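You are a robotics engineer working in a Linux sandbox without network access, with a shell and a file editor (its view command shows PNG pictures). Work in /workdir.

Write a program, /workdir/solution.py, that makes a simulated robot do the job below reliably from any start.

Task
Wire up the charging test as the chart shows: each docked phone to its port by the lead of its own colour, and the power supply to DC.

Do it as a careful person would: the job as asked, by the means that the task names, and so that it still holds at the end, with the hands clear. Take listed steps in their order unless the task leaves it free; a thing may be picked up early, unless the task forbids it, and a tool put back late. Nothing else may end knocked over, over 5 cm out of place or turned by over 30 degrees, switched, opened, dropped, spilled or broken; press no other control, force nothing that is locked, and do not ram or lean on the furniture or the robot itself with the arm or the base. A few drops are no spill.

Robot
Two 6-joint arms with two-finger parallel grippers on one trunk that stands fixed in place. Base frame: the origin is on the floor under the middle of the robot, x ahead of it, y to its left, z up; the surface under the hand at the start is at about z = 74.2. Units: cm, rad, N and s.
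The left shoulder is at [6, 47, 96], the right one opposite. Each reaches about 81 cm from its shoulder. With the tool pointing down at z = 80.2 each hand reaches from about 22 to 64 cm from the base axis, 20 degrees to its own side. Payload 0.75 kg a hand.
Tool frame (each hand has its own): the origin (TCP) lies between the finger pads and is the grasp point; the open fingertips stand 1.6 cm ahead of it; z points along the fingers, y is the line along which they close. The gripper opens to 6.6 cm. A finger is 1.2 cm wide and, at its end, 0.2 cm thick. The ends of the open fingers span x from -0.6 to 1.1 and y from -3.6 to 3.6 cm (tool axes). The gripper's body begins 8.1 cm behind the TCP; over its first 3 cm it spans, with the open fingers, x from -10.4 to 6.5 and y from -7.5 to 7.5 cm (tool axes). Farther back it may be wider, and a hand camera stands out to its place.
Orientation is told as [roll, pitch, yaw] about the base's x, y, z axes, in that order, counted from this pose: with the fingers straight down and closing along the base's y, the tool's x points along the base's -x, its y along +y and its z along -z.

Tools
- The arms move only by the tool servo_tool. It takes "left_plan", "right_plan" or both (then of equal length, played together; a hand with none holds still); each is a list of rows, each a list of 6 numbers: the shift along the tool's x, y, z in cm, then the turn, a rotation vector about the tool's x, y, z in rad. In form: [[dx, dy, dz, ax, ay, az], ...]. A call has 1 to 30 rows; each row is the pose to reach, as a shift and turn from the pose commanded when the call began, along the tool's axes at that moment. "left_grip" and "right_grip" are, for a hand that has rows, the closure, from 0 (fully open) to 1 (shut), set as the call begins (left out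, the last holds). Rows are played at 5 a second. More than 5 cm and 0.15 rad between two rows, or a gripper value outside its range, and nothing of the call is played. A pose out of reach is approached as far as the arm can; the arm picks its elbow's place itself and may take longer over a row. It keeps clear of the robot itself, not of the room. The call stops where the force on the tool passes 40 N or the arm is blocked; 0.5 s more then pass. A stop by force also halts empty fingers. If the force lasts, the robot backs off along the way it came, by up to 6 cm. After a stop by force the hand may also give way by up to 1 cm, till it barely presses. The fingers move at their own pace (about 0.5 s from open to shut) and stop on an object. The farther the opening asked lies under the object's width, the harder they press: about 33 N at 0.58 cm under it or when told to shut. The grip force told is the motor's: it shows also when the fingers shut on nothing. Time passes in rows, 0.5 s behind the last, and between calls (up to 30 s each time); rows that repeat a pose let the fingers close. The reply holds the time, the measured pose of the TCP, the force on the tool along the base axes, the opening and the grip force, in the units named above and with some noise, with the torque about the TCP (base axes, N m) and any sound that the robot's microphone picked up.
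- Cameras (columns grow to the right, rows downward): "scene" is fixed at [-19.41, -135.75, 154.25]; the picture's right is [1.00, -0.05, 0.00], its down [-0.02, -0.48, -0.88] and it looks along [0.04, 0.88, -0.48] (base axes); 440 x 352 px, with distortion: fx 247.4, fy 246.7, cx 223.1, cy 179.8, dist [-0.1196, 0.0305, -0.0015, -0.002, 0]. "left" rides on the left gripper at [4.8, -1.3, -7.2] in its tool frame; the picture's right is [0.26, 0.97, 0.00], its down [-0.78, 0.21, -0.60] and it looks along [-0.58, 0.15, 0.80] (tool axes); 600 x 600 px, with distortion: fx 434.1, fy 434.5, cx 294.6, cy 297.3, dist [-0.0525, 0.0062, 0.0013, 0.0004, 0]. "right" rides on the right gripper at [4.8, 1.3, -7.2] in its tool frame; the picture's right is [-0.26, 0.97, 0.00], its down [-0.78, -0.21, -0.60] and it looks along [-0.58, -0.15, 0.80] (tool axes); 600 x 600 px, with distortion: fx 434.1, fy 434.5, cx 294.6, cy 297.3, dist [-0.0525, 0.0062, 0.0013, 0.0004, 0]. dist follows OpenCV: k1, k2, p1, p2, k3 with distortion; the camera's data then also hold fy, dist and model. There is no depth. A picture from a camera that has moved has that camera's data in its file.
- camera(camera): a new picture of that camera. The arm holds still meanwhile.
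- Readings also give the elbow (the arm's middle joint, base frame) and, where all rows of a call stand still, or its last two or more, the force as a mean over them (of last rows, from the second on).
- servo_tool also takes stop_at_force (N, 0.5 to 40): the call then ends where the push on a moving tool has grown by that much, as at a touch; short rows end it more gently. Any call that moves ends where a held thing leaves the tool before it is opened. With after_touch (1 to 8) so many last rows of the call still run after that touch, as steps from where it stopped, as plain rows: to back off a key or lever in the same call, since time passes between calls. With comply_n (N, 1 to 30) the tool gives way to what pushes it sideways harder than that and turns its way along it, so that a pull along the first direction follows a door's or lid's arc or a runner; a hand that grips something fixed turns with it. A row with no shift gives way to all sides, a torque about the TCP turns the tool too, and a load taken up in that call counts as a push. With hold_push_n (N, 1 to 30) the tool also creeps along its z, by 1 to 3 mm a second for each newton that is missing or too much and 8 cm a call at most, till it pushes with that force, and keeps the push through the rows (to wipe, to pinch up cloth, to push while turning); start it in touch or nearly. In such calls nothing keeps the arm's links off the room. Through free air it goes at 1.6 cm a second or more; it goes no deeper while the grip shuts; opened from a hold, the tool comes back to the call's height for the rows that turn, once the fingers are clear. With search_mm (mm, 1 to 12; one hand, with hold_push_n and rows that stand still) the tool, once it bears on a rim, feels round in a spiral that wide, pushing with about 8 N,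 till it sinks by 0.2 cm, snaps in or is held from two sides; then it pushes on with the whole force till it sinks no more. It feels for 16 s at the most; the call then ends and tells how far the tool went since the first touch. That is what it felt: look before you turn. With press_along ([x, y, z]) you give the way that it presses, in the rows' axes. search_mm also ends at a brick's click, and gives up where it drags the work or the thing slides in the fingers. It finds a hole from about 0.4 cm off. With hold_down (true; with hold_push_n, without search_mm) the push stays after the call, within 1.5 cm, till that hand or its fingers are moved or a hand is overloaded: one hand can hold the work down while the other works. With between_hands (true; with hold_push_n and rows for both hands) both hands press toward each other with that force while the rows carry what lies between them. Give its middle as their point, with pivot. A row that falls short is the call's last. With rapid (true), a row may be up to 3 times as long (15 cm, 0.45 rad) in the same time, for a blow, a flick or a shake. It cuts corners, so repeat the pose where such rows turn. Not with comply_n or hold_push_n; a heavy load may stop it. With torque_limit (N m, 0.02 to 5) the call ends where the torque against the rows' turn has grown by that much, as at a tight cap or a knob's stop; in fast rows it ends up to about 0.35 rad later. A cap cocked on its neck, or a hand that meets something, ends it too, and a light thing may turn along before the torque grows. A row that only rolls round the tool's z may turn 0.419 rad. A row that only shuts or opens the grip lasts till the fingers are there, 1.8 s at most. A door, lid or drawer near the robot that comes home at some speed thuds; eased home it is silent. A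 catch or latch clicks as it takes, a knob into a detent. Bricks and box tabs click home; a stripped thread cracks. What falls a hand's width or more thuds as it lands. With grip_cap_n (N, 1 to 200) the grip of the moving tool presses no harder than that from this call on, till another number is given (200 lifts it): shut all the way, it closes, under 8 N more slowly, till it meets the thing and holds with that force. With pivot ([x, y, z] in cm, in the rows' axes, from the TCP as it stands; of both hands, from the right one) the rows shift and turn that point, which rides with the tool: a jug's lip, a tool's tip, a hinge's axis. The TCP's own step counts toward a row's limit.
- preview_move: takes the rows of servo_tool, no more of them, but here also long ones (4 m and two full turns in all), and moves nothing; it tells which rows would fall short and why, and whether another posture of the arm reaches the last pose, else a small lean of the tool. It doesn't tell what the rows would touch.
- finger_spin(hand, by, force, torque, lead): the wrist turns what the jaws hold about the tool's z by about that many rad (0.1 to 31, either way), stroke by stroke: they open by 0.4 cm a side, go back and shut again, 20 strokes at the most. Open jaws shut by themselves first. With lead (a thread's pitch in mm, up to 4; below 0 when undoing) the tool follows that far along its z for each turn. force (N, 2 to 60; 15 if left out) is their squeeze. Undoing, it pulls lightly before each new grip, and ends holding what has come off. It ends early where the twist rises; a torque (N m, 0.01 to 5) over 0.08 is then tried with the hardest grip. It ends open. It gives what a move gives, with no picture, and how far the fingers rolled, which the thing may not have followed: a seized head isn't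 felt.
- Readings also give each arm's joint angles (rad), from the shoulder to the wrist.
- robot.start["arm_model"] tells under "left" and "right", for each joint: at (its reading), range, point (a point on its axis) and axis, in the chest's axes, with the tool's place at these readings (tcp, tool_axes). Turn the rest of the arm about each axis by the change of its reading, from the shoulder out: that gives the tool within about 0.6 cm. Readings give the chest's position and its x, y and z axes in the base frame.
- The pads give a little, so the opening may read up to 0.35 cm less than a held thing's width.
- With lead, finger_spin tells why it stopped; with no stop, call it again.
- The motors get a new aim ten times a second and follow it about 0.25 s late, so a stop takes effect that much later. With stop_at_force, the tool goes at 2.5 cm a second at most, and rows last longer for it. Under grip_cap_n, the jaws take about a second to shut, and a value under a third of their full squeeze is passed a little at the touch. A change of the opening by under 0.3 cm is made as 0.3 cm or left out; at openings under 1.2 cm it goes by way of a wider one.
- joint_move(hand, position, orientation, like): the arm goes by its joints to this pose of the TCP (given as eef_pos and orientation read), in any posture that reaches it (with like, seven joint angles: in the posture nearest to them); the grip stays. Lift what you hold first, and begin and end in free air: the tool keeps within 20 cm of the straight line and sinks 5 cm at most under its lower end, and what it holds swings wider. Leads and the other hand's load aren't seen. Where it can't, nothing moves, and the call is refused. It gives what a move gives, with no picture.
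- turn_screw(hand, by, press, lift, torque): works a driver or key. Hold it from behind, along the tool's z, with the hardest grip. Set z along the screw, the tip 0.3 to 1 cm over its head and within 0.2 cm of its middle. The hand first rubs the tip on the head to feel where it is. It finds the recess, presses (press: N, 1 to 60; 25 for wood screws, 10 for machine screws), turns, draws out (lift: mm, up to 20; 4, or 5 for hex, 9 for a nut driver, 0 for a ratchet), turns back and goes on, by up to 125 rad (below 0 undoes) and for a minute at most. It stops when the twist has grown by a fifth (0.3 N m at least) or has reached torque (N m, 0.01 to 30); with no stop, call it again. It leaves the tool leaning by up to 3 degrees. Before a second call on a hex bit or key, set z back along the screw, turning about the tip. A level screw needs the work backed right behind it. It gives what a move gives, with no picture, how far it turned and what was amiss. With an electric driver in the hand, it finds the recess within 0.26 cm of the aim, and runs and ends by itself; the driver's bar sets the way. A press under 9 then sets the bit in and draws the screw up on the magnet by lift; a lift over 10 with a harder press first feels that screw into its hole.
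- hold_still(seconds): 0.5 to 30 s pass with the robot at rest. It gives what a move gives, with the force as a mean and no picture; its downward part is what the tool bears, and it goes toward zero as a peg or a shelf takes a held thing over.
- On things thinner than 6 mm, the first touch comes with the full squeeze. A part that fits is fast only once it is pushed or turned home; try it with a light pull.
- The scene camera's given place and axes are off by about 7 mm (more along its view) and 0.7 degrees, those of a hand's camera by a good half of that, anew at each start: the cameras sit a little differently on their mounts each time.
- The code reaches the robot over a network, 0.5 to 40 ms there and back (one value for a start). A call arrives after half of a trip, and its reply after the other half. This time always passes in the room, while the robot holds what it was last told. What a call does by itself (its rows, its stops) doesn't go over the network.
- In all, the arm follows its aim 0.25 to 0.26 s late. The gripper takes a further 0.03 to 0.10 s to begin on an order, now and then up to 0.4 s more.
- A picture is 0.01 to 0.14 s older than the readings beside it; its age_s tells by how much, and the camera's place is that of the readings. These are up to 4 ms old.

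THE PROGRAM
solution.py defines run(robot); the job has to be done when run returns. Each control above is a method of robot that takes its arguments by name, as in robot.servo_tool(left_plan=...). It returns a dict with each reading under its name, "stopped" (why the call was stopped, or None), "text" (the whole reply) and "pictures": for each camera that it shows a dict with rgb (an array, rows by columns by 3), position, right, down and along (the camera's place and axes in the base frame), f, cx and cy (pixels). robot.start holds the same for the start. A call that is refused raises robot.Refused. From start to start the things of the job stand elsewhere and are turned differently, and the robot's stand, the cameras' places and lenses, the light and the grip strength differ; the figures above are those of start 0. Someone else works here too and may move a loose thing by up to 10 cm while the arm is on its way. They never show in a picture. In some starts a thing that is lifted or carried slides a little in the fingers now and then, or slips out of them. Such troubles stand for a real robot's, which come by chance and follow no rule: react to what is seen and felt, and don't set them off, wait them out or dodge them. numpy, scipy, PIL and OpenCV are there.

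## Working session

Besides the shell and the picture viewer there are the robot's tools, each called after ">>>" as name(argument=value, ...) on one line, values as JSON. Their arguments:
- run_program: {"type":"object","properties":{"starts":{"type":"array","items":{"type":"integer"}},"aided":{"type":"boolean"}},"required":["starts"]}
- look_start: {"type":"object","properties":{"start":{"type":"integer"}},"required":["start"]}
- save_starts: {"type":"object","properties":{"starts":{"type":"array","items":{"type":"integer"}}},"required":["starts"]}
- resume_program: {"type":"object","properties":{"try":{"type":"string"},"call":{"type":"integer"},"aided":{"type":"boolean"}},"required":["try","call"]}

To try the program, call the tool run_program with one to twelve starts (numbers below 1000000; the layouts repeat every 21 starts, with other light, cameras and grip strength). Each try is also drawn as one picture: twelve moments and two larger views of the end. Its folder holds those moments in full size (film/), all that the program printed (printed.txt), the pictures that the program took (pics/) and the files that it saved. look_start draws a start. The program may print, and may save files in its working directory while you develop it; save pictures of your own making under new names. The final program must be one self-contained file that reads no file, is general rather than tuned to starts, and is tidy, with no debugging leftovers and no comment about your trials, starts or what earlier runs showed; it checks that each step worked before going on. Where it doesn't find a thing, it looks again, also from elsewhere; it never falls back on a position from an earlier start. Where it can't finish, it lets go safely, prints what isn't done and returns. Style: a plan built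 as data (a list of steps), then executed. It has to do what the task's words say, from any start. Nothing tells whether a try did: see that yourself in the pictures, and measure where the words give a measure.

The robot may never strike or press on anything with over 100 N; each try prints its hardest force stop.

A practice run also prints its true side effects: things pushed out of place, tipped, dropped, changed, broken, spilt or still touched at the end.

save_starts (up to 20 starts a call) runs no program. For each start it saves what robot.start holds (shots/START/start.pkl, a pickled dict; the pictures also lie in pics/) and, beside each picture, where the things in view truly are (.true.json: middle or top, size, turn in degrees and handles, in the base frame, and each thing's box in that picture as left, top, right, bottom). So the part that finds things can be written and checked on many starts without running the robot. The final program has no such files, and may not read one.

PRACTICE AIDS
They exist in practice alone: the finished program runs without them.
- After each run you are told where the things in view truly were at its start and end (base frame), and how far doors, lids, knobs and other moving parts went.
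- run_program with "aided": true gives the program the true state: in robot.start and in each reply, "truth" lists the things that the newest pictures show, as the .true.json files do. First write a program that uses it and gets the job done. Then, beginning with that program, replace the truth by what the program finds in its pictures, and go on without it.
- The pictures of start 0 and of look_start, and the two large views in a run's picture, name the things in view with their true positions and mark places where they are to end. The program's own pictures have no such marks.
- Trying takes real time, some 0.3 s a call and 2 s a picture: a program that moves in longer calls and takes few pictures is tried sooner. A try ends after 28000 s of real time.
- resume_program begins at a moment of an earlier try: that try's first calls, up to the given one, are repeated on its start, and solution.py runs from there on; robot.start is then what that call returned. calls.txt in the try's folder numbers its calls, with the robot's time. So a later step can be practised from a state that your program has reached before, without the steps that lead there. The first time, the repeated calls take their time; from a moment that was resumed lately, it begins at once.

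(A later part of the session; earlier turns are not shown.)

```bash
cd /workdir/dev; cat src/9_job.py
```

```text
# ------------------------------------------------------------ knowing the bench

PLUGS = {colour: [Plug(colour, "slim"), Plug(colour, "wide")] for colour in HUES}
PLUGS["black"] = [Plug("black", "round")]
SURVEY = [((-22, 28, 23), 0, -15), ((-21, 8, 24), 0, 0), ((-16, 6, 11), 25, 20), ((-14, 26, 11), 25, -35)]
SWEEP = grid([-20, -8], [-40, -24, -8, 8, 24, 40], [0])
CHART_SPOTS = CHART_MIDDLE + grid([6], [-10, -20, 0, -28, 8]) @ [CHART_UP, Y]


class Bench:
    """Looks at the bench, and remembers which plugs are home and where the others were last seen."""

    def __init__(self, robot):
        self.robot = robot
        self.arms = [Arm(robot, name) for name in HANDS]
        self.calibration = Calibration(self.arms)
        self.sightings, self.home, self.ajar, self.latched = [], [], {}, {}
        self.phones = {colour: np.zeros(len(DOCKS)) for colour in HUES}
        self.rows = {}

    @property
    def boxes(self):
        """What the fingers must keep off: the rig, and the plugs in it with the stiff ends of their leads."""
        plugs = [[apply(link.socket, [(-5, -1, -0.6), (0, 1, 0.6)])] for link in self.home + list(self.ajar)]
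        return np.vstack([RIG_BOXES] + plugs)

    @property
    def pops(self):
        """How often a plug has been heard to come out of a socket."""
        return sum(arm.pops for arm in self.arms)

    def use(self, arm):
        """Gets the other arm out of this one's way."""
        for other in self.arms:
            if other is not arm:
                other.park()
        return arm

    def nearest_arm(self, point):
        return max(self.arms, key=lambda arm: arm.slack(tool_pose(point, (0, 0, 0))))

    def look(self, arm):
        view = arm.view()
        self.calibration.see_rig(arm, view)
        return view

    def look_at(self, arm, point, distance, tilt=0):
        """A view of a point from above, or as much more from the front as the arm's reach needs."""
        poses = [arm.vantage(point, distance, (tilt + more) * DEG) for more in (0, 8, 16, 24)]
        self.use(arm).travel(next((pose for pose in poses if arm.slack(pose) > 0), poses[-1]), opening=OPEN_WIDTH)
        if arm.astray:
            arm.reset()
        return self.look(arm)

    def take_in(self, arm, view):
        """Learns all that a view with an open hand shows. Tells whether it shows the rig."""
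        self.calibration.see_fingers(arm, view)
        if not self.calibration.see_rig(arm, view):
            return False
        for colour, counts in dock_colours(view).items():
            self.phones[colour] += counts
        self.note_rows(view)
        if view.camera[2, 3] > 22:
            for colour in PLUGS:
                self.note(view, colour)
        return True

    def survey(self):
        """Calibrates each arm on the rig, noting all else on the way. Returns each phone's dock."""
        found = {arm: int(self.take_in(arm, arm.view(self.robot.start["pictures"][arm.name]))) for arm in self.arms}
        for aside in (0, 8, -8):
            for arm in [arm for arm in self.arms if aside == 0 or found[arm] < 3]:
                for place, tilt, yaw in SURVEY:
                    place = np.add(place, aside * Y) * [1, arm.side, 1]
                    place[2] = place[2] if found[arm] > 1 else max(place[2], 22)
                    self.use(arm).travel(tool_pose(place, (0, -tilt * DEG, arm.side * yaw * DEG)))
                    found[arm] += self.take_in(arm, arm.view())
        phones = pair_off(self.phones, DOCKS, 6)
        if min(found.values()) < 3 or phones is None:
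            raise Trouble("the cameras do not make out the charger and the docked phones")
        return phones

    def note_rows(self, view):
        for colour, likenesses in read_rows(view).items():
            if likenesses.max() > self.rows.get(colour, np.zeros(1)).max():
                self.rows[colour] = likenesses

    def read_chart(self):
        """The port that the chart gives for each colour."""
        views = [(arm, spot, 50) for spot in CHART_SPOTS for arm in self.arms]
        views.sort(key=lambda view: -min(view[0].slack(view[0].vantage(*view[1:], 45 * DEG)), 2))
        while not pair_off(self.rows, DIGITS, 0.6):
            if not views:
                raise Trouble("the chart cannot be read")
            self.note_rows(self.look_at(*views.pop(0), 45))
        return pair_off(self.rows, DIGITS, 0.6)

    def loose(self, plug):
        """How many plugs of this sort are not in a socket."""
        return (2 if plug.colour == "black" else 1) - sum(link.plug is plug for link in self.home)

    def note(self, view, colour, expected=None):
        """Remembers and returns the loose plugs of a colour in the view; an expected one may be half hidden."""
        plugs = [plug for plug in PLUGS[colour] if self.loose(plug)]
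        if not plugs:
            return []
        known = [old for old in self.sightings if old.plug.colour == colour]
        fresh = []
        for new in find_plugs(view, plugs, self.boxes, [old.place for old in known if old.score >= SURE]):
            on_mat = abs(new.place[1]) < MAT_SIDE and MAT_FRONT - 3 < new.place[0] < -0.8
            if expected and new.score < 0.7 and np.linalg.norm(new.place - expected.place) < 2.5:
                turned = abs(wrap(heading(new.pose) - heading(expected.pose))) > 2
                fresh.append(Sighting(expected.plug, expected.pose if turned else new.pose, max(new.score, SURE)))
            elif on_mat or new.score > 0.7:
                fresh.append(new)
        self.forget(expected, *(old for old in known if old.gone_from(view)))
        for new in reversed(fresh):
            only = new.score > 0.8 and self.loose(new.plug) == 1
            same = [old for old in self.sightings if old.plug.colour == colour
                    and (np.linalg.norm(new.place - old.place) < 2 or only and old.plug is new.plug)]
            if new.score >= SURE or all(old.score < SURE for old in same):
                self.forget(*same)
                self.sightings.append(new)
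        return fresh

    def forget(self, *sightings):
        self.sightings = [kept for kept in self.sightings if all(kept is not other for other in sightings)]

    def known(self, plug, least=SURE):
        """The likeliest sightings of the loose plugs of this sort."""
        sightings = [seen for seen in self.sightings if seen.plug is plug and seen.score >= least]
        return sorted(sightings, key=lambda seen: -seen.score)[:self.loose(plug)]

    def recall(self, link, least=SURE):
        """The likeliest sighting of the link's plug; of a lead's two like ends, the one to the link's side."""
        return max(self.known(link.plug, least), key=lambda seen: link.side * seen.place[1], default=None)

    def sweep(self, colour, near):
        """Looks over the mat for plugs of a colour, one view at a time, outward from this point."""
        for point in sorted(SWEEP, key=lambda point: np.linalg.norm(point - near)):
            yield self.note(self.look_at(self.nearest_arm(point), point, 28), colour)

    def locate(self, link):
        """A fresh sighting of the link's plug from above, with its view."""
        plug, known = link.plug, self.recall(link)
        sweep = self.sweep(plug.colour, known.place if known else link.socket[:3, 3])
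        for _ in range(len(SWEEP) + 8):
            if len(self.known(plug)) < self.loose(plug) and next(sweep, None) is not None:
                continue
            known = self.recall(link, FAINT)
            if known is None:
                break
            count = len(self.known(plug, FAINT))
            choice = choose_grasp(self.arms, known, link.seat, self.boxes)
            view = self.look_at(choice[0].arm if choice else self.nearest_arm(known.place), known.place, 22)
            fresh = self.note(view, plug.colour, known)
            for colour in PLUGS.keys() - {plug.colour}:
                self.note(view, colour)
            known = self.recall(link, FAINT)
            if any(known is sighting for sighting in fresh) and len(self.known(plug, FAINT)) >= count:
                return known, view
        raise Hopeless("it is nowhere to be seen")

    def clear_place(self, grasp, link, sighting, view=None, **limits):
        """A clear place on the mat to which this grasp can bring a plug, and from which it can be plugged in."""
        tethers = [other.socket[:3, 3] for other in self.home if other.plug.colour == link.plug.colour]
        places, costs = resting_places(self.arms, grasp, link.seat, grasp.drawn(sighting.level), tethers, **limits)
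        view = view or self.look_at(grasp.arm, np.median(places[:, :3, 3], axis=0) + 2 * X, 27)
        room = grid(np.arange(-3.5, 3.1, 0.25), np.arange(-2.6, 2.7, 0.2), [-0.2])
        weights = np.exp(-0.5 * ((room[:, 0] / 2) ** 2 + (room[:, 1] / 1.8) ** 2))
        points = np.array([apply(pose, room) for pose in places])
        blocked = np.maximum(view.at(clutter_in(view), points), 0.2 * (1 - view.at(view.clear, points)))
        for index in np.argsort(costs + 40 * blocked @ weights / weights.sum()):
            if grasp.strain(places[index], self.boxes) < np.inf:
                return places[index]
        raise Trouble("there is no place to set it down")

    def inspect(self, link, arm=None):
        """Looks whether the link's plug is home, stands out of its socket, or is not there. Returns the view.

        One that cannot be made out counts as home if it snapped in and nothing has popped out since.
        """
        self.ajar.pop(link, None)
        self.home = [other for other in self.home if other is not link]
        point = link.seat[:3, 3] - X
        for aside in (0, 4, -4):
            view = self.look_at(arm if arm and not aside else self.nearest_arm(point), point + aside * Y, 18)
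            seen = find_in_seat(view, link.plug, link.seat)
            if link.done_by(seen):
                self.ajar.pop(link, None)
                self.home.append(link)
                return view
            if link.begun_by(seen):
                self.ajar[link] = seen
        if link not in self.ajar and self.latched.get(link) == self.pops:
            self.home.append(link)
        return view

    def look_over(self, links):
        """Inspects all these links from left to right, with one view for neighbours where it serves."""
        view = None
        for link in sorted(links, key=lambda link: -link.socket[1, 3]):
            if view is None or link not in self.home or not link.done_by(find_in_seat(view, link.plug, link.seat)):
                view = self.inspect(link)


# --------------------------------------------------------------- handling plugs

PUSHES = (4, 8, 12, 15, 17, 19, 21, 23, 25, 27, 30)
MOST_LAG = 7.6  # an arm that trails its aim by more counts as blocked
PLAIN = 0.6  # the share of a held plug's outline that shows when nothing hides it


class Hold:
    """A plug in a hand, with its pose in the tool's axes; lean makes up for the way the arm yields at a touch."""

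    def __init__(self, bench, grasp, pose):
        self.bench, self.arm, self.plug = bench, grasp.arm, grasp.plug.between(grasp.arm.width)
        along = unit(pose[:3, 0] * [1, 0, 1])
        across = Y * np.sign(pose[1, 1])
        self.held = frame(pose[:3, 3] * [1, 0, 1], np.c_[along, across, np.cross(along, across)])
        self.cov = spread(inv(self.arm.mount) @ self.held, [0.1, 0.04, 0.08, 0.03, 0.05, 0.02])
        self.lean = np.array([0.06 * self.arm.side, 0.02])
        self.support, self.misses = 0.45, 0

    def check(self):
        if not self.plug.fills(self.arm.width):
            raise Trouble("it is no longer squarely in the fingers")

    def measure(self, doubt):
        """Finds the plug anew in a picture that shows it plainly; doubt is how far it may have slid."""
        self.check()
        arm, view = self.arm, self.bench.look(self.arm)
        sides = (int(np.sign(arm.mount[1, 3])),) if self.plug.colour in HUES else (1, -1)
        mask_fingers(view, inv(arm.mount), arm.width, 2, sides)
        guess = inv(arm.mount) @ self.held
        slide = np.array([1, 0.2, 1, 0.2, 1, 0.2])
        pose, cov, support = refine(view, self.plug, guess, self.cov + spread(guess, slide * doubt))
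        if support < PLAIN:
            wider = refine(view, self.plug, guess, self.cov + spread(guess, [0.3, 0.04, 0.2, 0.04, 0.2, 0.04]), True)
            if wider[2] > max(PLAIN, support + 0.08):
                pose, cov, support = wider
        if support > min(PLAIN, self.support):
            self.held, self.cov, self.support = arm.mount @ pose, cov, support
        self.misses = 0 if support > 0.45 else self.misses + 1
        if self.misses == 3:
            raise Trouble("it does not lie in the fingers as it should")

    def tool_for(self, socket, offset):
        """The tool's pose that puts the plug's tip this far from the socket, square to it."""
        return socket @ frame(offset) @ inv(self.held @ self.plug.nose)

    def tip(self, socket):
        return (inv(socket) @ self.arm.pose @ self.held @ self.plug.nose)[:3, 3]

    def check_way(self, socket):
        seated = self.tool_for(socket, self.plug.kind.tip * X)
        blocked = meets(apply(seated, hand_points(self.arm.width)) - 0.3 * X, RIG_BOXES)
        if blocked or self.arm.slack(seated) < 0.1 or tool_angles(seated)[1] < -54 * DEG:
            raise Trouble("it has slid too far in the fingers")

    def approach(self, socket):
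        """Brings the tip to the socket's mouth in a steady forward run. Tells whether it is centred there."""
        arm = self.arm
        arm.move(self.tool_for(socket, (-5, 0, 0.8)), self.tool_for(socket, (-3, 0, 0)), pace=1.2, rest=0)
        arm.nudge(np.r_[1.3, -self.tip(socket)[1:]])
        self.measure(0.06)
        self.check_way(socket)
        tip = self.tip(socket)
        for _ in range(16):
            arm.nudge(np.r_[0.22, np.clip(0.5 * (self.lean - tip[1:]), -0.12, 0.12)])
            before, tip = tip, self.tip(socket)
            if tip[0] > -0.05 or -0.2 < tip[0] < before[0] + 0.08:
                break
        self.check()
        self.lean -= 0.5 * np.clip(tip[1:], -0.15, 0.15)
        return tip[0] > -0.3 and np.abs(tip[1:]).max() < 0.15

    def push(self, socket):
        """Pushes straight in, harder and harder, until the plug snaps home or strays; then eases off."""
        arm, start = self.arm, self.arm.pose
        lag, first = arm.aim - arm.joints, self.tip(socket)[0]
        depth, level, stops = first, 0, 0
        while level < len(PUSHES) and stops < 3 and not arm.snapped:
            follow = arm.joints_for(shifted(start, max(depth - first, 0) * X), arm.joints) + lag
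            point = apply(socket, self.tip(socket))
            for aside in np.arange(0, 0.6, 0.04):
                aim = follow + arm.give(PUSHES[level] * (X - arm.side * aside * Y), point)
                if np.linalg.norm((arm.pose_at(aim) - arm.pose)[:3, 3]) < MOST_LAG - 0.7 * stops:
                    break
            stops += not arm.glide(aim, rest=1 if level < 3 else 4)
            tip = self.tip(socket)
            if np.abs(tip[1:]).max() > 0.3 or tip[0] > self.plug.kind.tip + 0.5:
                break
            if level < 3 or tip[0] < depth + 0.06:
                level += 1
            depth = max(depth, tip[0])
        arm.glide(arm.joints + (0 if arm.snapped else lag), rest=2)

    def withdraw(self, socket):
        """Draws the tip back out of the socket. Tells whether it came."""
        for _ in range(4):
            self.arm.nudge(-1.5 * X)
            if self.tip(socket)[0] < -0.8:
                return True
        self.arm.glide(self.arm.joints)
        return self.tip(socket)[0] < 0.2

    def plug_in(self, socket):
        """Returns once the socket has taken the plug."""
        arm = self.arm
        self.measure(0.03)
        self.check_way(socket)
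        arm.travel(self.tool_for(socket, (-5.5, 0, 3)), 8, pace=2.5)
        arm.snapped = False
        for _ in range(5):
            self.measure(0.04)
            if self.approach(socket):
                self.push(socket)
            if arm.snapped or not self.withdraw(socket):
                return
            arm.move(self.tool_for(socket, (-5.5, 0, 1.5)), pace=1)
        raise Trouble("it does not go in")


def let_go(arm):
    arm.grip(arm.width + 0.8)
    back = -arm.pose[:3, 2] * [1, 1, 0]
    arm.move(shifted(arm.aimed, 3 * Z), shifted(arm.pose, 8 * Z + 4 * back), pace=1.5)


def lower(arm, goal, height=6):
    """Carries what the hand holds, at this height, to where the tool has this pose just over the mat."""
    arm.travel(shifted(goal, 2 * Z), height, pace=2.5)
    arm.move(shifted(arm.aimed, goal[:3, 3] - arm.pose[:3, 3]), pace=0.7)


def tip_over(bench, grasp, place, way):
    """Sets down a plug that was taken standing on its edge, leaning to this side so that it falls flat."""
    if place is None:
        raise Trouble("it is not squarely in the fingers")
    poses = [shifted(place, roll * Z) @ frame(turn=way * roll * X) for roll in (0.6, 0.4, 0.2)]
    lower(grasp.arm, next((pose for pose in poses if grasp.strain(pose, bench.boxes) < np.inf), place) @ grasp.tool)


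def abandon(bench, grasp, start):
    """Lays whatever the hand still holds back where it came from, but clear of the sockets."""
    arm, held = grasp.arm, grasp.arm.width > 0.03
    pose = start @ frame(-1.5 * X) if held else arm.pose @ inv(grasp.tool)
    place = lying(grasp.plug, (np.clip(pose[0, 3], -22, -8), pose[1, 3]), heading(pose))
    bench.sightings.append(Sighting(grasp.plug, place, 1.0))
    try:
        if held:
            if arm.pose[0, 3] > -6:
                arm.nudge(-3 * X)
            lower(arm, place @ grasp.tool, 9)
    finally:
        let_go(arm)


def slacken(bench, grasp, pose):
    """Moves a plug that is held askew back along its lead, which eases the twist on it."""
    back = -3 * pose[:3, 0]
    if grasp.strain(shifted(pose, back), bench.boxes) < np.inf and pose[0, 3] + back[0] > MAT_FRONT:
        grasp.arm.nudge(back + 0.2 * Z)


def take(bench, grasp, sighting):
    """Closes in on a plug by sight and shuts the fingers on it. Returns its pose in the tool's axes."""
    arm, seen = grasp.arm, sighting
    goal, up = grasp.pose_of(seen) @ grasp.tool, Z
    arm.travel(shifted(goal, 4 * Z), 10, opening=grasp.opening)
    if arm.astray:
        raise Trouble("the hand did not get there")
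    if grasp.by_body:
        seen, cov = find_again(bench.look(arm), seen)
        goal, up = grasp.suited_to(seen, bench.boxes)
    arm.move(shifted(goal, 2.5 * up), shifted(goal, 1.2 * up), pace=1.5)
    if grasp.by_body:
        seen, _ = find_again(bench.look(arm), seen, cov)
        goal, up = grasp.suited_to(seen, bench.boxes)
    arm.correct(shifted(goal, np.clip((arm.pose - goal)[2, 3], 0.8, 1.1) * up))
    arm.settle(goal)
    arm.grip(0)
    least, most = (0.55, 2 * grasp.half + 0.6) if grasp.by_body else (0.02, 0.7)
    if not least < arm.width < most:
        raise Trouble("the fingers did not close on it")
    return inv(arm.pose) @ seen.pose


def tow(arm, way):
    """Pulls what the hand holds this far, bit by bit and without bearing down; eases off if it does not follow."""
    for _ in range(4):
        if arm.force[2] > 0:
            arm.nudge(min(0.2 + 0.05 * arm.force[2], 0.8) * Z)
    start, aimed = arm.pose, arm.aimed
    for part in np.linspace(0, 1, int(np.linalg.norm(way) / 1.8) + 2)[1:]:
        arm.move(shifted(aimed, part * way), pace=1, rest=0)
        if (shifted(start, part * way) - arm.pose)[:3, 3] @ unit(way) > 2.4 and -arm.force @ unit(way) > 13:
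            arm.glide(arm.joints)
            raise Trouble("it is held fast")


def pick_up(bench, grasp, sighting):
    """Takes a plug, draws it out from under what is over it, and lifts it. Returns its pose in the tool's axes."""
    arm = bench.use(grasp.arm)
    try:
        held = take(bench, grasp, sighting)
        if grasp.by_body and arm.width > 2 * grasp.half + 0.03:
            slacken(bench, grasp, sighting.level)
            raise Trouble("it did not lie flat")
        if grasp.drag:
            tow(arm, (grasp.drawn(sighting.level) - sighting.level)[:3, 3] + 0.2 * Z)
        arm.move(shifted(arm.aimed, (4.9 + 0.6 * max(-grasp.spot[0, 3], 0)) * Z), pace=1.3)
    except Trouble:
        if sighting.score <= SURE and arm.width < 0.55:
            bench.forget(sighting)
        let_go(arm)
        raise
    bench.forget(sighting)
    return held


# -------------------------------------------------------------------- the job

MOST_GOES, MOST_FAILURES, ROUNDS = 10, 4, 3


@dataclass(eq=False)
class Link:
    """A plug and the socket it belongs in; of a lead's two like ends, it is the one to this side."""
    plug: Plug
    name: str
    socket: np.ndarray
    side: int = 1

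    def __str__(self):
        return f"{self.plug} into {self.name}"

    @property
    def seat(self):
        return self.socket @ frame(-self.plug.kind.half[0] * X)

    def done_by(self, sighting):
        return sighting.score > SURE and np.linalg.norm(sighting.place - self.seat[:3, 3]) < 0.25

    def begun_by(self, sighting):
        tip = (inv(self.socket) @ sighting.pose @ self.plug.nose)[:3, 3]
        return sighting.score > SURE and tip[0] > -0.2 and np.abs(tip[1:]).max() < 0.5


def harm(bench, first, later):
    """How likely the first link's lead is to fall across the later link's plug, to twist it or to drag it away."""
    moved, waiting = bench.recall(first), bench.recall(later)
    if first is later or moved is None or waiting is None:
        return 0.0
    parts = np.linspace(0, 1, 30)
    start, end = first.socket[:2, 3] - (3, 0), apply(moved.level, -11 * X)[:2]
    misses = np.linalg.norm(start + parts[:, None] * (end - start) - waiting.place[:2], axis=1)
    cover = np.max(np.exp(-0.5 * (misses / (2.5 + 1.5 * parts)) ** 2) * np.interp(parts, [0, 0.4], [3, 1]))
    if first.plug.colour != later.plug.colour:
        return cover
    stop = handover(bench.arms, waiting, later.seat)
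    loops = (moved.place[1] - waiting.place[1]) * (first.socket[1, 3] - later.socket[1, 3]) < 0
    span = 0 if stop is None else max(np.linalg.norm(stop - first.socket[:3, 3]) - 15, 0)
    twist_risk = (3 if loops else 1) * (0.8 * (stop is not None) + 0.0045 * span ** 2)
    return cover + twist_risk + 0.04 * max(np.linalg.norm(waiting.place - first.socket[:3, 3]) - 25, 0)


def tidiest(bench, links):
    """The links in the order in which the fewest loose plugs get buried."""
    harms = np.array([[harm(bench, first, later) for later in links] for first in links])
    orders = np.array(list(itertools.permutations(range(len(links)))))
    first, later = np.triu_indices(len(links), 1)
    hands = np.array([bench.nearest_arm(link.socket[:3, 3]).side for link in links])
    costs = harms[orders[:, first], orders[:, later]].sum(1) + 0.005 * np.abs(np.diff(hands[orders])).sum(1)
    return [links[index] for index in orders[np.argmin(costs)]]


def wiring(phones, chart):
    """The links to make: both ends of the phones' leads, and both ends of the supply's."""
    def port(plug, name):
        return Link(plug, f"port {name}", frame((CHARGER[0][0], PORTS[name], PORT_Z)))

    leads = []
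    for colour, name in chart.items():
        slim, wide = PLUGS[colour]
        leads += [Link(slim, f"the {colour} phone", frame((0, phones[colour], DOCK_SOCKET_Z))), port(wide, name)]
    plug, = PLUGS["black"]
    return leads, [port(plug, "DC"), Link(plug, "the supply", frame((SUPPLY[0][0], OUTLET, OUTLET_Z)), side=-1)]


def choose(bench, arms, link, failed=(), detour=2.0):
    """Where the link's plug is, a view of it, how to take it, and whether it can then be plugged in at once."""
    sighting, view = (bench.ajar.pop(link), None) if link in bench.ajar else bench.locate(link)
    around = view and Surroundings(view, sighting)
    choice = choose_grasp(arms, sighting, link.seat, bench.boxes, around, failed, detour)
    if choice is None:
        raise Hopeless("no hand can get at it")
    grasp, direct = choice
    return sighting, view, grasp if around else replace(grasp, drag=3), direct


def handle(bench, link, sighting, view, grasp, place, go=0):
    """Takes a plug and lays it at this place; with no place, plugs it in unless it was standing on its edge."""
    arm, start = grasp.arm, grasp.drawn(sighting.level)
    held = pick_up(bench, grasp, sighting)
    try:
        if grasp.by_body and not link.plug.fills(arm.width):
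            place = bench.clear_place(grasp, link, sighting, view, least=6) if place is None and view else place
            tip_over(bench, grasp, place, (-1) ** go)
        elif place is None:
            Hold(bench, grasp, held).plug_in(link.socket)
            bench.latched[link] = bench.pops if arm.snapped else None
        else:
            lower(arm, place @ grasp.tool)
    except Trouble:
        abandon(bench, grasp, start)
        raise
    let_go(arm)
    if place is None:
        bench.inspect(link, arm)
    else:
        bench.sightings.append(Sighting(link.plug, place, 1.0))


def lay_aside(bench, link):
    """Lays a plug of the supply's lead where the phones' leads will not come down on it."""
    leftmost = OUTLET + 2 + 3.5 * link.side
    sighting, view, grasp, _ = choose(bench, [bench.nearest_arm((-14, leftmost, 0))], link, detour=0)
    handle(bench, link, sighting, view, grasp, bench.clear_place(grasp, link, sighting, leftmost=leftmost))


def connect(bench, link):
    """Works at a link until its plug is seen to be home, or too many goes in a row have failed."""
    failed = []
    for go in range(MOST_GOES):
        if link in bench.home or len(failed) == MOST_FAILURES:
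            return
        grasp = None
        try:
            sighting, view, grasp, direct = choose(bench, bench.arms, link, failed, 2 + 0.5 * go)
            place = None if direct else bench.clear_place(grasp, link, sighting)
            handle(bench, link, sighting, view, grasp, place, go)
            failed.clear()
        except Trouble as trouble:
            print(f"{link}: {trouble}")
            if isinstance(trouble, Hopeless):
                return
            failed += [grasp] if grasp else []


def review(bench, links):
    """Looks over these links, and makes good what is amiss."""
    bench.look_over(links)
    for _ in range(ROUNDS):
        if any(link not in bench.home for link in links):
            for link in links:
                connect(bench, link)
            bench.look_over(links)


def stand_clear(_, arm):
    arm.park()


def make_plan(bench, leads, power):
    """The steps, each an action and what it acts on: first the phones are wired up, then the supply."""
    leads = tidiest(bench, leads)
    in_the_way = sum(harm(bench, link, power[0]) for link in leads) > 1.5
    return ([(lay_aside, link) for link in reversed(power) if in_the_way and bench.recall(link).place[1] > OUTLET + 4]
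            + [(connect, link) for link in leads] + [(review, leads)]
            + [(connect, link) for link in power] + [(review, leads + power)])


def execute(bench, plan):
    """Does the steps in their order, each once more if it is stopped."""
    for action, subject in plan:
        for _ in range(2):
            try:
                action(bench, subject)
                break
            except Trouble as trouble:
                print(f"{action.__name__}: {trouble}")


def run(robot):
    bench = Bench(robot)
    leads, power, plan = [], [], []
    try:
        leads, power = wiring(bench.survey(), bench.read_chart())
        plan = make_plan(bench, leads, power)
    except Trouble as trouble:
        print("Not done: any of the wiring, as", trouble)
    execute(bench, plan + [(stand_clear, arm) for arm in bench.arms])
    for link in leads + power:
        if link not in bench.home:
            print("Not done:", link)
```

```bash
cd /workdir/dev; cat src/1_geometry.py src/4_arm.py
```

```text
"""Wire up the charging test as its chart shows.

Lengths are in cm, angles in rad and forces in N; a pose is a 4x4 matrix.
The rig frame lies on the mat under the middle of the charger's front, with x
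into the rig, y to the left and z up. A plug's frame lies in the middle of its
body, with x toward its metal tip.
"""
import copy
import itertools
from dataclasses import dataclass, replace

import cv2
import numpy as np
from scipy.optimize import linear_sum_assignment
from scipy.spatial.transform import Rotation

HANDS = ("left", "right")
MAT_Z = 74.2
X, Y, Z = np.eye(3)
DEG = np.pi / 180
FINGERS_DOWN = np.diag([-1.0, 1.0, -1.0])


class Trouble(Exception):
    """A step did not work."""


class Hopeless(Trouble):
    """A step cannot be done as things lie now."""


# ------------------------------------------------------------------ geometry

def unit(v):
    v = np.asarray(v, float)
    return v / (np.linalg.norm(v, axis=-1, keepdims=True) + 1e-12)


def wrap(angle):
    return (angle + np.pi) % (2 * np.pi) - np.pi


def frame(place=(0, 0, 0), turn=(0, 0, 0)):
    """The pose with this origin and this rotation matrix or vector."""
    turn = np.array(turn, float)
    pose = np.eye(4)
    pose[:3, :3] = turn if turn.ndim == 2 else cv2.Rodrigues(turn)[0]
    pose[:3, 3] = place
    return pose


def inv(pose):
    back = pose[:3, :3].T
    return frame(-back @ pose[:3, 3], back)


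def apply(pose, points):
    return np.asarray(points, float) @ pose[:3, :3].T + pose[:3, 3]


def twist(pose):
    return np.r_[pose[:3, 3], Rotation.from_matrix(pose[:3, :3]).as_rotvec()]


def untwist(vector):
    return frame(vector[:3], vector[3:])


def adjoint(pose):
    """Takes a small twist from the pose's own axes to its parent's."""
    turn, out = pose[:3, :3], np.zeros((6, 6))
    out[:3, :3] = out[3:, 3:] = turn
    out[:3, 3:] = np.cross(pose[:3, 3], turn.T).T
    return out


def spread(pose, sigmas):
    """Covariance, in the parent's axes, of errors given in the pose's own."""
    carry = adjoint(pose) * np.asarray(sigmas, float)
    return carry @ carry.T


def shifted(pose, by):
    return frame(by) @ pose


def heading(pose):
    return np.arctan2(pose[1, 0], pose[0, 0])


def tool_pose(place, angles):
    """The tool at this place and [roll, pitch, yaw]."""
    return frame(place, Rotation.from_euler("xyz", angles).as_matrix() @ FINGERS_DOWN)


def tool_angles(pose):
    return Rotation.from_matrix(pose[:3, :3] @ FINGERS_DOWN).as_euler("xyz")


def grid(*axes):
    return np.stack(np.meshgrid(*axes, indexing="ij"), -1).reshape(-1, len(axes)).astype(float)


# ------------------------------------------------------------------- the arms

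OPEN_WIDTH = 6.6
PARK = np.array([30.0, 42.0, 100.0])
CLEAR_SIGHT = unit([-0.3, 0, 0.95])
JOINT_STIFFNESS = np.array([74, 400, 290, 50, 110, 8.0]) * 100


class Chain:
    """One arm's kinematics, from the robot's own model."""

    def __init__(self, model, chest):
        self.moving = [i for i, axis in enumerate(model["axis"]) if np.linalg.norm(axis) > 0.5]
        self.zero = np.array(model["at"])[self.moving]
        self.limits = np.array(model["range"])[self.moving]
        self.axes = unit(np.array(model["axis"])[self.moving]) @ chest[:3, :3].T
        self.points = apply(chest, np.array(model["point"])[self.moving])
        self.tool = chest @ frame(model["tcp"], Rotation.from_matrix(np.array(model["tool_axes"]).T).as_matrix())
        self.shoulder = self.points[1]
        self.wrist = apply(inv(self.tool), self.points[4])
        self.upper, self.lower = np.linalg.norm(np.diff(self.points[[1, 2, 4]], axis=0), axis=1)
        farthest = frame(turn=self.axes[1] * (self.limits[1, 1] - self.zero[1]))
        self.most_lean = np.arccos(unit(apply(farthest, self.points[2] - self.shoulder))[2])

    def forward(self, joints):
        """The tool's pose, and its shift and turn for each joint's turn."""
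        turn, shift, axes, points = np.eye(3), np.zeros(3), [], []
        for axis, point, angle in zip(self.axes, self.points, joints - self.zero):
            axes.append(turn @ axis)
            points.append(turn @ point + shift)
            link = cv2.Rodrigues(axis * angle)[0]
            shift, turn = shift + turn @ (point - link @ point), turn @ link
        pose = frame(shift, turn) @ self.tool
        return pose, np.vstack([np.cross(axes, pose[:3, 3] - points).T, np.transpose(axes)])

    def inverse(self, goal, joints):
        for _ in range(40):
            pose, jacobian = self.forward(joints)
            error = np.r_[goal[:3, 3] - pose[:3, 3], twist(goal @ inv(pose))[3:]]
            if np.abs(error).max() < 1e-5:
                break
            step = np.linalg.lstsq(jacobian, error, rcond=None)[0]
            joints = joints + step * min(1, 0.3 / np.abs(step).max())
        return joints

    def leeway(self, poses, offsets):
        """For tool poses: how much farther the arm could reach, and how far its wrist is from locking."""
        away = (poses @ np.r_[self.wrist, 1])[..., :3] - self.shoulder
        out, up, lean = np.hypot(away[..., 0], away[..., 1]), away[..., 2], self.most_lean + offsets[1]
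        slack = self.lower - np.hypot(out - self.upper * np.sin(lean), up - self.upper * np.cos(lean))
        far = np.hypot(out, up)
        corner = (self.lower ** 2 + far ** 2 - self.upper ** 2) / (2 * self.lower * far)
        slope = np.arctan2(up, out) - np.arccos(np.minimum(corner, 1))
        ahead = unit(away * [1, 1, 0])
        aside, closing, fingers = np.cross(Z, ahead), poses[..., :3, 1], poses[..., :3, 2]
        bend = np.sin(slope) * (fingers * ahead).sum(-1) - np.cos(slope) * fingers[..., 2] - max(offsets[4], 0)
        sideways = np.abs((fingers * aside).sum(-1))
        roll = np.arccos(np.clip((closing * aside).sum(-1), -1, 1)) + np.arctan2(sideways, bend)
        return slack, np.minimum(bend + 3.5 * sideways ** 2 - 0.17, 2.9 - roll)

    def angles(self, pose):
        """Roll, pitch and yaw, the yaw within half a turn of the way the arm points."""
        angles, away = tool_angles(pose), apply(pose, self.wrist) - self.shoulder
        bearing = np.arctan2(away[1], away[0])
        angles[2] = bearing + wrap(angles[2] - bearing)
        return angles


class Arm:
    """One arm with its camera. Its poses are in rig axes, and as true as the calibration is."""

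    def __init__(self, robot, name):
        start = robot.start
        self.robot, self.name, self.side = robot, name, 1 if name == "left" else -1
        chest = frame(start["chest position"], Rotation.from_matrix(np.array(start["chest axes"]).T).as_matrix())
        self.chain = Chain(start["arm_model"][name], chest)
        self.snapped, self.pops = False, 0
        self.base = np.eye(4)
        self.read(start)
        self.aim = self.joints
        self.told_mount = inv(self.chain.forward(self.joints)[0]) @ View(start["pictures"][name]).told
        self.errors = np.zeros(12)
        self.parked = False

    def read(self, reply):
        pose = tool_pose(reply[self.name + "_eef_pos"], reply[self.name + "_orientation"])
        self.joints = self.chain.inverse(pose, np.array(reply[self.name + "_joint angles"])[self.chain.moving])
        self.width = reply[self.name + "_width"]
        self.force = self.base[:3, :3] @ reply[self.name + "_ft_force"]
        self.snapped |= "snap" in str(reply.get("heard"))
        self.pops += "pop" in str(reply.get("heard"))

    @property
    def mount(self):
        return self.told_mount @ untwist(self.errors[6:])

    @property
    def pose(self):
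        return self.pose_at(self.joints)

    @property
    def aimed(self):
        return self.pose_at(self.aim)

    @property
    def astray(self):
        """Whether the hand, in free air, is farther from its aim than soft joints explain."""
        miss = twist(inv(self.aimed) @ self.pose)
        return np.linalg.norm(miss[:3]) > 4 or np.linalg.norm(miss[3:]) > 0.2

    def pose_at(self, joints):
        return self.base @ self.chain.forward(joints + self.errors[:6])[0]

    def joints_for(self, pose, near):
        return self.chain.inverse(inv(self.base) @ pose, near + self.errors[:6]) - self.errors[:6]

    def leeway(self, poses):
        return self.chain.leeway(inv(self.base) @ poses, self.errors)

    def slack(self, pose):
        return self.leeway(pose)[0]

    def strain(self, poses, beyond=np.inf):
        """How awkward poses are for the arm, by its reach and its wrist; this much more if beyond either."""
        slack, ease = self.leeway(poses)
        cost = np.interp(slack, [-20, 0.35, 0.9, 2.2, 15], [12, 1.6, 0.65, 0, -0.15]) + 2.5 * np.maximum(0.28 - ease, 0)
        return cost + np.where((slack > 0.35) & (ease > 0), 0, beyond)

    def serves(self, pose):
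        """Whether the hand gets to this pose, and can turn from there to straight ahead the short way round."""
        return self.strain(pose) < np.inf and abs(self.chain.angles(inv(self.base) @ pose)[2]) < np.pi

    def feasible(self, place, angles):
        """The tool at this place and these angles of the base, drawn within reach and tilted less if need be."""
        for pitch in np.r_[np.arange(angles[1], 0, 0.01), max(angles[1], 0)]:
            pose = self.base @ tool_pose(place, (angles[0], pitch, angles[2]))
            slack, ease = self.leeway(pose)
            if ease > -0.04:
                break
        inward = unit(apply(self.base, self.chain.shoulder) - apply(pose, self.chain.wrist))
        return shifted(pose, max(0.2 - slack, 0) * inward)

    def vantage(self, target, distance, tilt):
        """The tool's pose from which the camera has this point in clear sight."""
        pose = tool_pose(target, (0, -tilt, 0))
        return pose @ frame(-self.mount[:3, 3] - distance * CLEAR_SIGHT)

    def give(self, force, point):
        """How far the soft joints give way while the tool puts this force on this point."""
        jacobian = self.chain.forward(self.joints + self.errors[:6])[1]
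        wrench = np.array([force, np.cross(point - self.pose[:3, 3], force)]) @ self.base[:3, :3]
        return jacobian.T @ wrench.ravel() / JOINT_STIFFNESS

    def order(self, control, **arguments):
        try:
            reply = control(**arguments)
        except self.robot.Refused as refusal:
            raise Trouble(f"a move was refused: {refusal}") from refusal
        self.read(reply)
        return reply

    def play(self, path, opening=None):
        """Moves through these joint postures, one a row. Tells whether it ran to the end."""
        grip = {} if opening is None else {self.name + "_grip": float(np.clip(1 - opening / OPEN_WIDTH, 0, 1))}
        self.parked = False
        for first in range(0, len(path), 30):
            part = path[first:first + 30]
            origin = inv(self.chain.forward(self.aim)[0])
            rows = [twist(origin @ self.chain.forward(joints)[0]).tolist() for joints in part]
            if self.order(self.robot.servo_tool, **{self.name + "_plan": rows}, **grip)["stopped"]:
                self.aim = self.joints
                return False
            self.aim = self.chain.inverse(self.chain.forward(part[-1])[0], self.joints)
        return True

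    def between(self, start, end, shift, turn):
        """Postures from one to another, with the tool at most this shift and turn apart.

        The shoulder of an outstretched arm has little strength to spare, so it turns slowly.
        """
        change = twist(inv(self.pose_at(start)) @ self.pose_at(end))
        rates = 0.15, np.interp(start[1], [0.5, 1.0], [0.12, 0.04]), 0.15, 0.3, 0.3, 0.3
        parts = np.linalg.norm(change[:3]) / shift, np.linalg.norm(change[3:]) / turn, *np.abs(end - start) / rates
        return list(np.linspace(start, end, int(max(parts)) + 2)[1:])

    def glide(self, joints, rest=1):
        """Moves the aim to this posture nearby, all joints together."""
        return self.play(self.between(self.aim, joints, 2, 0.08) + [joints] * rest)

    def correct(self, goal):
        """Makes up for how far the soft joints have come to rest from this pose."""
        self.glide(self.aim + self.joints_for(goal, self.joints) - self.joints)

    def move(self, *poses, pace=3.5, rest=1, opening=None):
        """Moves the tool along straight lines through these poses, at pace cm a row."""
        path = [self.aim]
        ends = [inv(self.base) @ pose for pose in (self.aimed, *poses)]
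        ends = [np.r_[end[:3, 3], self.chain.angles(end)] for end in ends]
        for start, end in zip(ends, ends[1:]):
            change = end - start
            count = int(max(np.linalg.norm(change[:3]) / pace, np.linalg.norm(change[3:]) / 0.11)) + 1
            for stop in np.linspace(start, end, count + 1)[1:]:
                path += self.between(path[-1], self.joints_for(self.feasible(stop[:3], stop[3:]), path[-1]), 4.8, 0.13)
        if not self.play(path[1:] + [path[-1]] * rest, opening):
            raise Trouble(f"the {self.name} arm was stopped on its way")

    def nudge(self, by, pace=1.0):
        self.move(shifted(self.aimed, by), pace=pace, rest=0)

    def settle(self, goal):
        """Comes down the last bit to this pose in spite of the joints' friction, and does not lean on the mat."""
        self.nudge((goal - self.pose)[:3, 3], pace=0.5)
        for _ in range(6):
            miss = (goal - self.pose)[:3, 3]
            if miss[2] > -0.12 or self.force[2] > 9:
                break
            self.nudge(np.clip(miss * [0.5, 0.5, 1.2], -0.4, 0.4))
        for _ in range(3):
            if self.force[2] > 12:
                self.nudge(0.15 * Z)

    def travel(self, goal, height=12.0, **options):
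        """Goes to a pose by way of at least this height."""
        over = [shifted(pose, (height - pose[2, 3]) * Z) for pose in (self.aimed, goal) if pose[2, 3] < height]
        self.move(*over, goal, **options)

    def reset(self):
        """Takes the arm up and then by its joints to its aim, whatever posture it has got into."""
        goal, like = self.aim, np.zeros(7)
        pose, like[self.chain.moving], self.aim = self.chain.forward(goal)[0], goal, self.joints
        self.nudge(max(14 - self.pose[2, 3], 0) * Z, pace=3)
        self.order(self.robot.joint_move, hand=self.name, position=pose[:3, 3].tolist(),
                   orientation=tool_angles(pose).tolist(), like=like.tolist())
        self.aim = self.joints

    def park(self):
        if not self.parked:
            self.travel(self.base @ tool_pose(PARK * [1, self.side, 1], (0, 0, 0)), 16, pace=4.5, opening=OPEN_WIDTH)
            self.parked = True

    def grip(self, opening):
        self.play([self.aim] * 4, opening)

    def view(self, picture=None):
        view = View(picture or self.robot.camera(camera=self.name)["pictures"][self.name])
        mask_fingers(view, inv(self.mount), self.width, 6)
        return view
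```

```bash
cd /workdir/dev; cat src/8_ways.py
```

```text
# --------------------------------------------------------- ways to take a plug

FINGER_END = 1.647
CORD = 0.25
MAT_FRONT, MAT_SIDE = -25, 39
SLACK_LEAD, TAUT_LEAD = 20, 35
BODY_TILTS, BODY_SPOTS = (30, 36, 22, 41, 17, 12, 46, 3), (0.6, 0.9, 0.2, -0.2)
LOW_TILTS, CORD_ROLLS = (10, 0, 20, 32), (0, 22, -22)
GRIPPER = np.vstack([grid(np.linspace(-10.4, 6.5, 9), np.linspace(-7.5, 7.5, 9), [-8.1]),
                     grid([4, 6.5], [-3, 0, 3], [-5.5])])


def hand_points(opening):
    """Points on the tapered fingers and on the gripper's body, in tool axes."""
    back, along, out, side = grid(np.arange(0, 7, 0.6), np.linspace(0, 1, 5), [0, 0.5, 1], [1, -1]).T
    fingers = np.c_[along - 0.15 + back * (0.56 * along - 0.35),
                    side * (opening / 2 + out * (0.2 + 0.41 * back)),
                    FINGER_END - back]
    return np.vstack([fingers, GRIPPER])


def meets(points, boxes):
    points = np.reshape(points, (-1, 1, 3))
    return ((points > boxes[:, 0] - 0.2) & (points < boxes[:, 1] + 0.2)).all(2).any()


@dataclass
class Grasp:
    """How a hand takes a plug.

    The spot, in the plug's axes, is where the fingers' front corners come. They close on
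    something of this half width, from this gap, and draw it back by drag before lifting.
    A plug that points away from the rig may be taken with the hand turned about.
    """
    arm: Arm
    plug: Plug
    tilt: float
    spot: np.ndarray
    half: float
    gap: float
    about: bool = False
    drag: float = 0.0

    @property
    def by_body(self):
        return self.half > CORD

    @property
    def opening(self):
        return 2 * (self.half + self.gap)

    @property
    def tool(self):
        """The tool's pose in the plug's axes."""
        height = FINGER_END * np.cos(self.tilt) + 0.95 * np.sin(self.tilt) - self.plug.kind.half[2]
        facing = frame(-X, np.pi * Z) if self.about else frame()
        return self.spot @ facing @ tool_pose((-1.6 * np.sin(self.tilt), 0, height), (0, -self.tilt, 0))

    def likeness(self, other):
        same_spot = np.allclose(self.spot, other.spot, atol=0.2)
        return 1.2 * (self.by_body == other.by_body) + 0.3 * (self.arm is other.arm) + 0.5 * same_spot

    def pose_of(self, sighting):
        """The plug's pose that this grasp goes by."""
        return sighting.stance if self.by_body else sighting.level

    def suited_to(self, sighting, boxes):
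        """The tool's pose that follows the plug's pitch and roll as far as it can, and the way to come from."""
        roll = sighting.roll if 0.15 < abs(sighting.roll) < 1.3 else 0.0
        rolls = np.linspace(np.clip(roll, -0.75, 0.75), 0, 9)
        flat = frame(sighting.place, heading(sighting.pose) * Z)
        poses = [pose @ frame(turn=roll * X) for roll in rolls for pose in (sighting.stance, flat)]
        pose = next((pose for pose in poses if self.strain(pose, boxes) < np.inf), flat)
        tool = pose @ frame(np.clip(2 * pose[2, 1], -1, 1) * (self.gap - 0.3) * Y) @ self.tool
        lowest = apply(tool, hand_points(self.opening))[:, 2].min()
        return shifted(tool, max(-lowest, 0) * Z), unit(np.cross(flat[:3, 0], pose[:3, 1]))

    def drawn(self, pose, part=1.0):
        """The plug's pose after this part of the drag."""
        return shifted(pose, -part * self.drag * unit((pose @ self.spot)[:3, 0] * [1, 1, 0]))

    def strain(self, pose, boxes=RIG_BOXES):
        """How awkward it is to come down on the plug at this pose; endless if the hand would meet anything."""
        points = apply(pose @ self.tool, hand_points(self.opening))
        if points[-len(GRIPPER):, 2].min() < 0 or meets(points + np.arange(5)[:, None, None] * Z, boxes):
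            return np.inf
        return self.arm.strain(pose @ self.tool)

    def plugging_strain(self, seat):
        return max(self.strain(shifted(seat, 0.15 * X)), self.arm.strain(shifted(seat, -3 * X) @ self.tool))


def body_holds(plug, gaps=(0.7, 0.35)):
    """Each (spot, half width, gap) for taking a plug by its body, with what speaks against it."""
    return [((frame(along * X), plug.kind.half[1], gap), abs(along - 0.6) + (0.7 - gap))
            for along in BODY_SPOTS for gap in gaps]


def clutter_in(view):
    """How surely each pixel shows a lead; what the fingers hide counts a little."""
    black = cv2.morphologyEx(lead_mask(view, "black"), cv2.MORPH_OPEN, np.ones((3, 3)))
    return np.where(view.clear > 0, np.maximum(view.coloured(), black), np.float32(0.07))


class Surroundings:
    """What lies on and around a plug, as a view from above shows it."""

    def __init__(self, view, sighting):
        self.view, self.plug, self.pose = view, sighting.plug, sighting.level
        self.lead, self.lead_shows = trace_lead(view, sighting)
        to_camera = inv(view.camera) @ sighting.pose

        def filled(*clouds):
            image = np.zeros(view.clear.shape, np.uint8)
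            for cloud in clouds:
                corners = np.int32(np.round(view.pixels(apply(to_camera, cloud))))
                cv2.fillConvexPoly(image, cv2.convexHull(corners), 1)
            return image > 0

        cord = [apply(spot, grid([-0.4, 0.4], [-0.35, 0.35], [-0.35, 0])) for spot in self.lead]
        tip = apply(self.plug.nose, grid([-1, 0.3], np.array([-1, 1]) * (self.plug.kind.blade + 0.2), [-0.4, 0.2]))
        own = filled(self.plug.body * 1.15, self.plug.sleeve * [1, 1.3, 1.3], tip, *cord)
        foreign = cv2.erode(view.foreign(self.plug.colour), np.ones((2, 2)))
        self.clutter = np.where(own, foreign, clutter_in(view))
        alike = lead_mask(view, self.plug.colour) * view.clear > 0.5
        touching = np.uint8(alike & ~own & filled(self.plug.body * [1.9, 1.8, 1.5]))
        touching = cv2.findNonZero(cv2.erode(touching, np.ones((4, 4))))
        if touching is not None:
            cv2.fillConvexPoly(self.clutter, cv2.convexHull(touching), 1)

    def clutter_at(self, points):
        return self.view.at(self.clutter, apply(self.pose, points))

    def hindrance(self, spot, half, gap):
        """How much lies where the fingers would come down, and how much would be caught between them."""
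        lengthwise, crosswise = np.linspace(-1.8, 0.2, 11), np.linspace(-1, 1, 17)
        weights = np.where(lengthwise > -1.1, 1, 0.3)

        def blocked(reach):
            points = apply(spot, grid(lengthwise, reach * crosswise, [0]))
            widths = 2 * reach * self.clutter_at(points).reshape(len(lengthwise), -1).mean(1)
            return weights * ramp(widths, 0.06, 0.4)

        wide, narrow = blocked(half + gap + 0.2), blocked(half)
        return 4 * wide.max() + 4 * wide.mean() + 4 * narrow.mean()

    def drag(self, spot, boxes):
        """How far the plug must be drawn back to come out from under what is over it, ahead of this spot."""
        nose = self.plug.nose[0, 3]
        line = [(x, 0, 0) for x in np.arange(-1.4, nose, 0.2)] + [pose[:3, 3] for pose in self.lead]
        line = np.array([point for point in line if point[0] > spot[0, 3] - 0.5])
        points = line[:, None] + np.linspace(-1, 1, 9)[:, None] * (self.plug.kind.half[1] + 0.2) * Y
        if self.clutter_at(points).mean(1).max() < 0.2 and not meets(apply(self.pose, points) + 2.7 * Z, boxes):
            return 0.0
        ahead, *_, x = (self.pose @ spot)[0]
        return min(nose - spot[0, 3] + 2.5, max(x - MAT_FRONT if ahead > 0 else -7 - x, 2))

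    def holds(self):
        """Each (spot, half width, gap) at which the plug can be taken, with what speaks against it."""
        holds = body_holds(self.plug)
        for index, roll in itertools.product(range(1, len(self.lead) - 2), CORD_ROLLS):
            cost = 1 + 0.1 * index + 0.08 * abs(roll) + 4 * (1 - self.lead_shows[index:index + 3].mean())
            holds.append(((self.lead[index] @ frame(turn=roll * DEG * X), CORD, 0.45), cost))
        return [(hold, cost + self.hindrance(*hold)) for hold, cost in holds]


def plugging_grasps(arms, plug, seat):
    """For each arm and tilt that allow it, the best grasp for putting the plug into its seat, and its cost."""
    found = []
    for arm, (rank, tilt) in itertools.product(arms, enumerate(BODY_TILTS)):
        grasps = [(Grasp(arm, plug, tilt * DEG, *hold), cost) for hold, cost in body_holds(plug, [0.7])]
        costs = [cost + 0.3 * rank + grasp.plugging_strain(seat) for grasp, cost in grasps]
        if min(costs) < np.inf:
            found.append((grasps[np.argmin(costs)][0], min(costs)))
    return found


def choose_grasp(arms, sighting, seat, boxes, around=None, failed=(), detour=2.0):
    """The best grasp of a lying plug, and whether it also serves to plug it in; None if there is none."""
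    plug = sighting.plug
    holds = around.holds() if around else body_holds(plug, [0.7])
    takers = plugging_grasps(arms, plug, seat)
    able = [grasp.arm for grasp, _ in takers]
    detour += min((cost for _, cost in takers), default=0)
    options = []
    for (hold, cost), arm, about in itertools.product(holds, arms, {False, sighting.level[0, 0] < -0.2}):
        for rank, tilt in enumerate(BODY_TILTS if hold[1] > CORD and not about else LOW_TILTS):
            grasp = Grasp(arm, plug, tilt * DEG, *hold, about)
            own = cost + 0.3 * about + sum(grasp.likeness(old) for old in failed)
            handing_on = 0 if arm in able else 1.2 if grasp.by_body else 2.0
            options.append((own + 0.12 * rank + detour + handing_on, grasp, False))
            if grasp.by_body and arm in able and not about:
                options.append((own + 0.3 * rank, grasp, True))
    best, chosen = np.inf, None
    for cost, grasp, direct in sorted(options, key=lambda option: option[0]):
        pose = grasp.pose_of(sighting)
        if cost - 0.3 < best and grasp.arm.serves(pose @ grasp.tool):
            grasp.drag = around.drag(grasp.spot, boxes) if around else 0.0
            parts = (0, 0.5, 1) if grasp.drag else (0,)
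            cost += max(grasp.strain(grasp.drawn(pose, part), boxes) for part in parts)
            cost += grasp.plugging_strain(seat) if direct else 0
            if cost < best:
                best, chosen = cost, (grasp, direct)
    return chosen


def level_poses(places, yaws):
    poses = np.tile(np.eye(4), (len(places), 1, 1))
    poses[:, :3, :3], poses[:, :3, 3] = Rotation.from_rotvec(yaws[:, None] * Z).as_matrix(), places
    return poses


def prospects(arms, plug, seat, start):
    """Places on the mat, how the plug would head if brought to each, and how ill that suits plugging it in.

    Let go, a plug swings into line with its stiff lead.
    """
    places = grid(np.arange(-21, -8), np.arange(1 - MAT_SIDE, MAT_SIDE), [plug.kind.half[2]])
    away = places - np.minimum(apply(start, -15 * X), (-11, np.inf, np.inf))
    swung = np.arctan2(away[:, 1], away[:, 0])
    takers = plugging_grasps(arms, plug, seat)
    if not takers:
        raise Hopeless("neither hand reaches the socket")
    ways = np.array([level_poses(places, swung + turn * DEG) for turn in (-20, -7, 7, 20)])
    strains = [taker.arm.strain(ways @ taker.tool, 2.5) + 0.5 * cost for taker, cost in takers]
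    unfit = 1.2 * np.min(strains, axis=0).mean(0) + 0.5 * np.maximum(np.abs(swung) - 1, 0)
    return places, swung, unfit + 0.15 * np.maximum(13 - np.linalg.norm(away, axis=1), 0)


def handover(arms, sighting, seat):
    """Where a plug will have to be set down on the way to its seat; None if one hand can do it all."""
    takers = plugging_grasps(arms, sighting.plug, seat)
    costs = np.array([(cost, taker.arm.strain(sighting.level @ taker.tool)) for taker, cost in takers])
    if not takers or costs.sum(1).min() < costs[:, 0].min() + 1.5:
        return None
    places, _, unfit = prospects(arms, sighting.plug, seat, sighting.level)
    return places[np.argmin(unfit + 0.04 * np.linalg.norm(places - sighting.place, axis=1))]


def resting_places(arms, grasp, seat, start, tethers, least=0, leftmost=MAT_SIDE):
    """The poses on the mat to which this grasp may best bring the plug, and what speaks against each.

    It is to move at least so far, and to end no farther left than leftmost.
    A tether is where the lead's other end is fast. Far from it, a looped lead twists the plug onto its edge.
    """
    places, swung, unfit = prospects(arms, grasp.plug, seat, start)
    poses = level_poses(places, np.clip(swung, -75 * DEG, 75 * DEG))
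    far = np.linalg.norm(places - start[:3, 3], axis=1)
    costs = unfit + 0.04 * far if grasp.by_body else 0.1 * unfit + 0.2 * far
    costs += 0.3 * grasp.arm.strain(poses @ grasp.tool) + np.maximum(least - far, 0)
    costs += 0.2 * np.maximum(np.abs(places[:, 1]) + 9 - MAT_SIDE, 0) + np.maximum(places[:, 1] - leftmost, 0)
    for tether in tethers:
        spans = np.linalg.norm(places - tether, axis=1)
        costs += 0.12 * np.maximum(spans - SLACK_LEAD, 0) + 2 * np.maximum(spans - TAUT_LEAD, 0)
    best = np.argsort(costs)[:130]
    return poses[best], costs[best]
```

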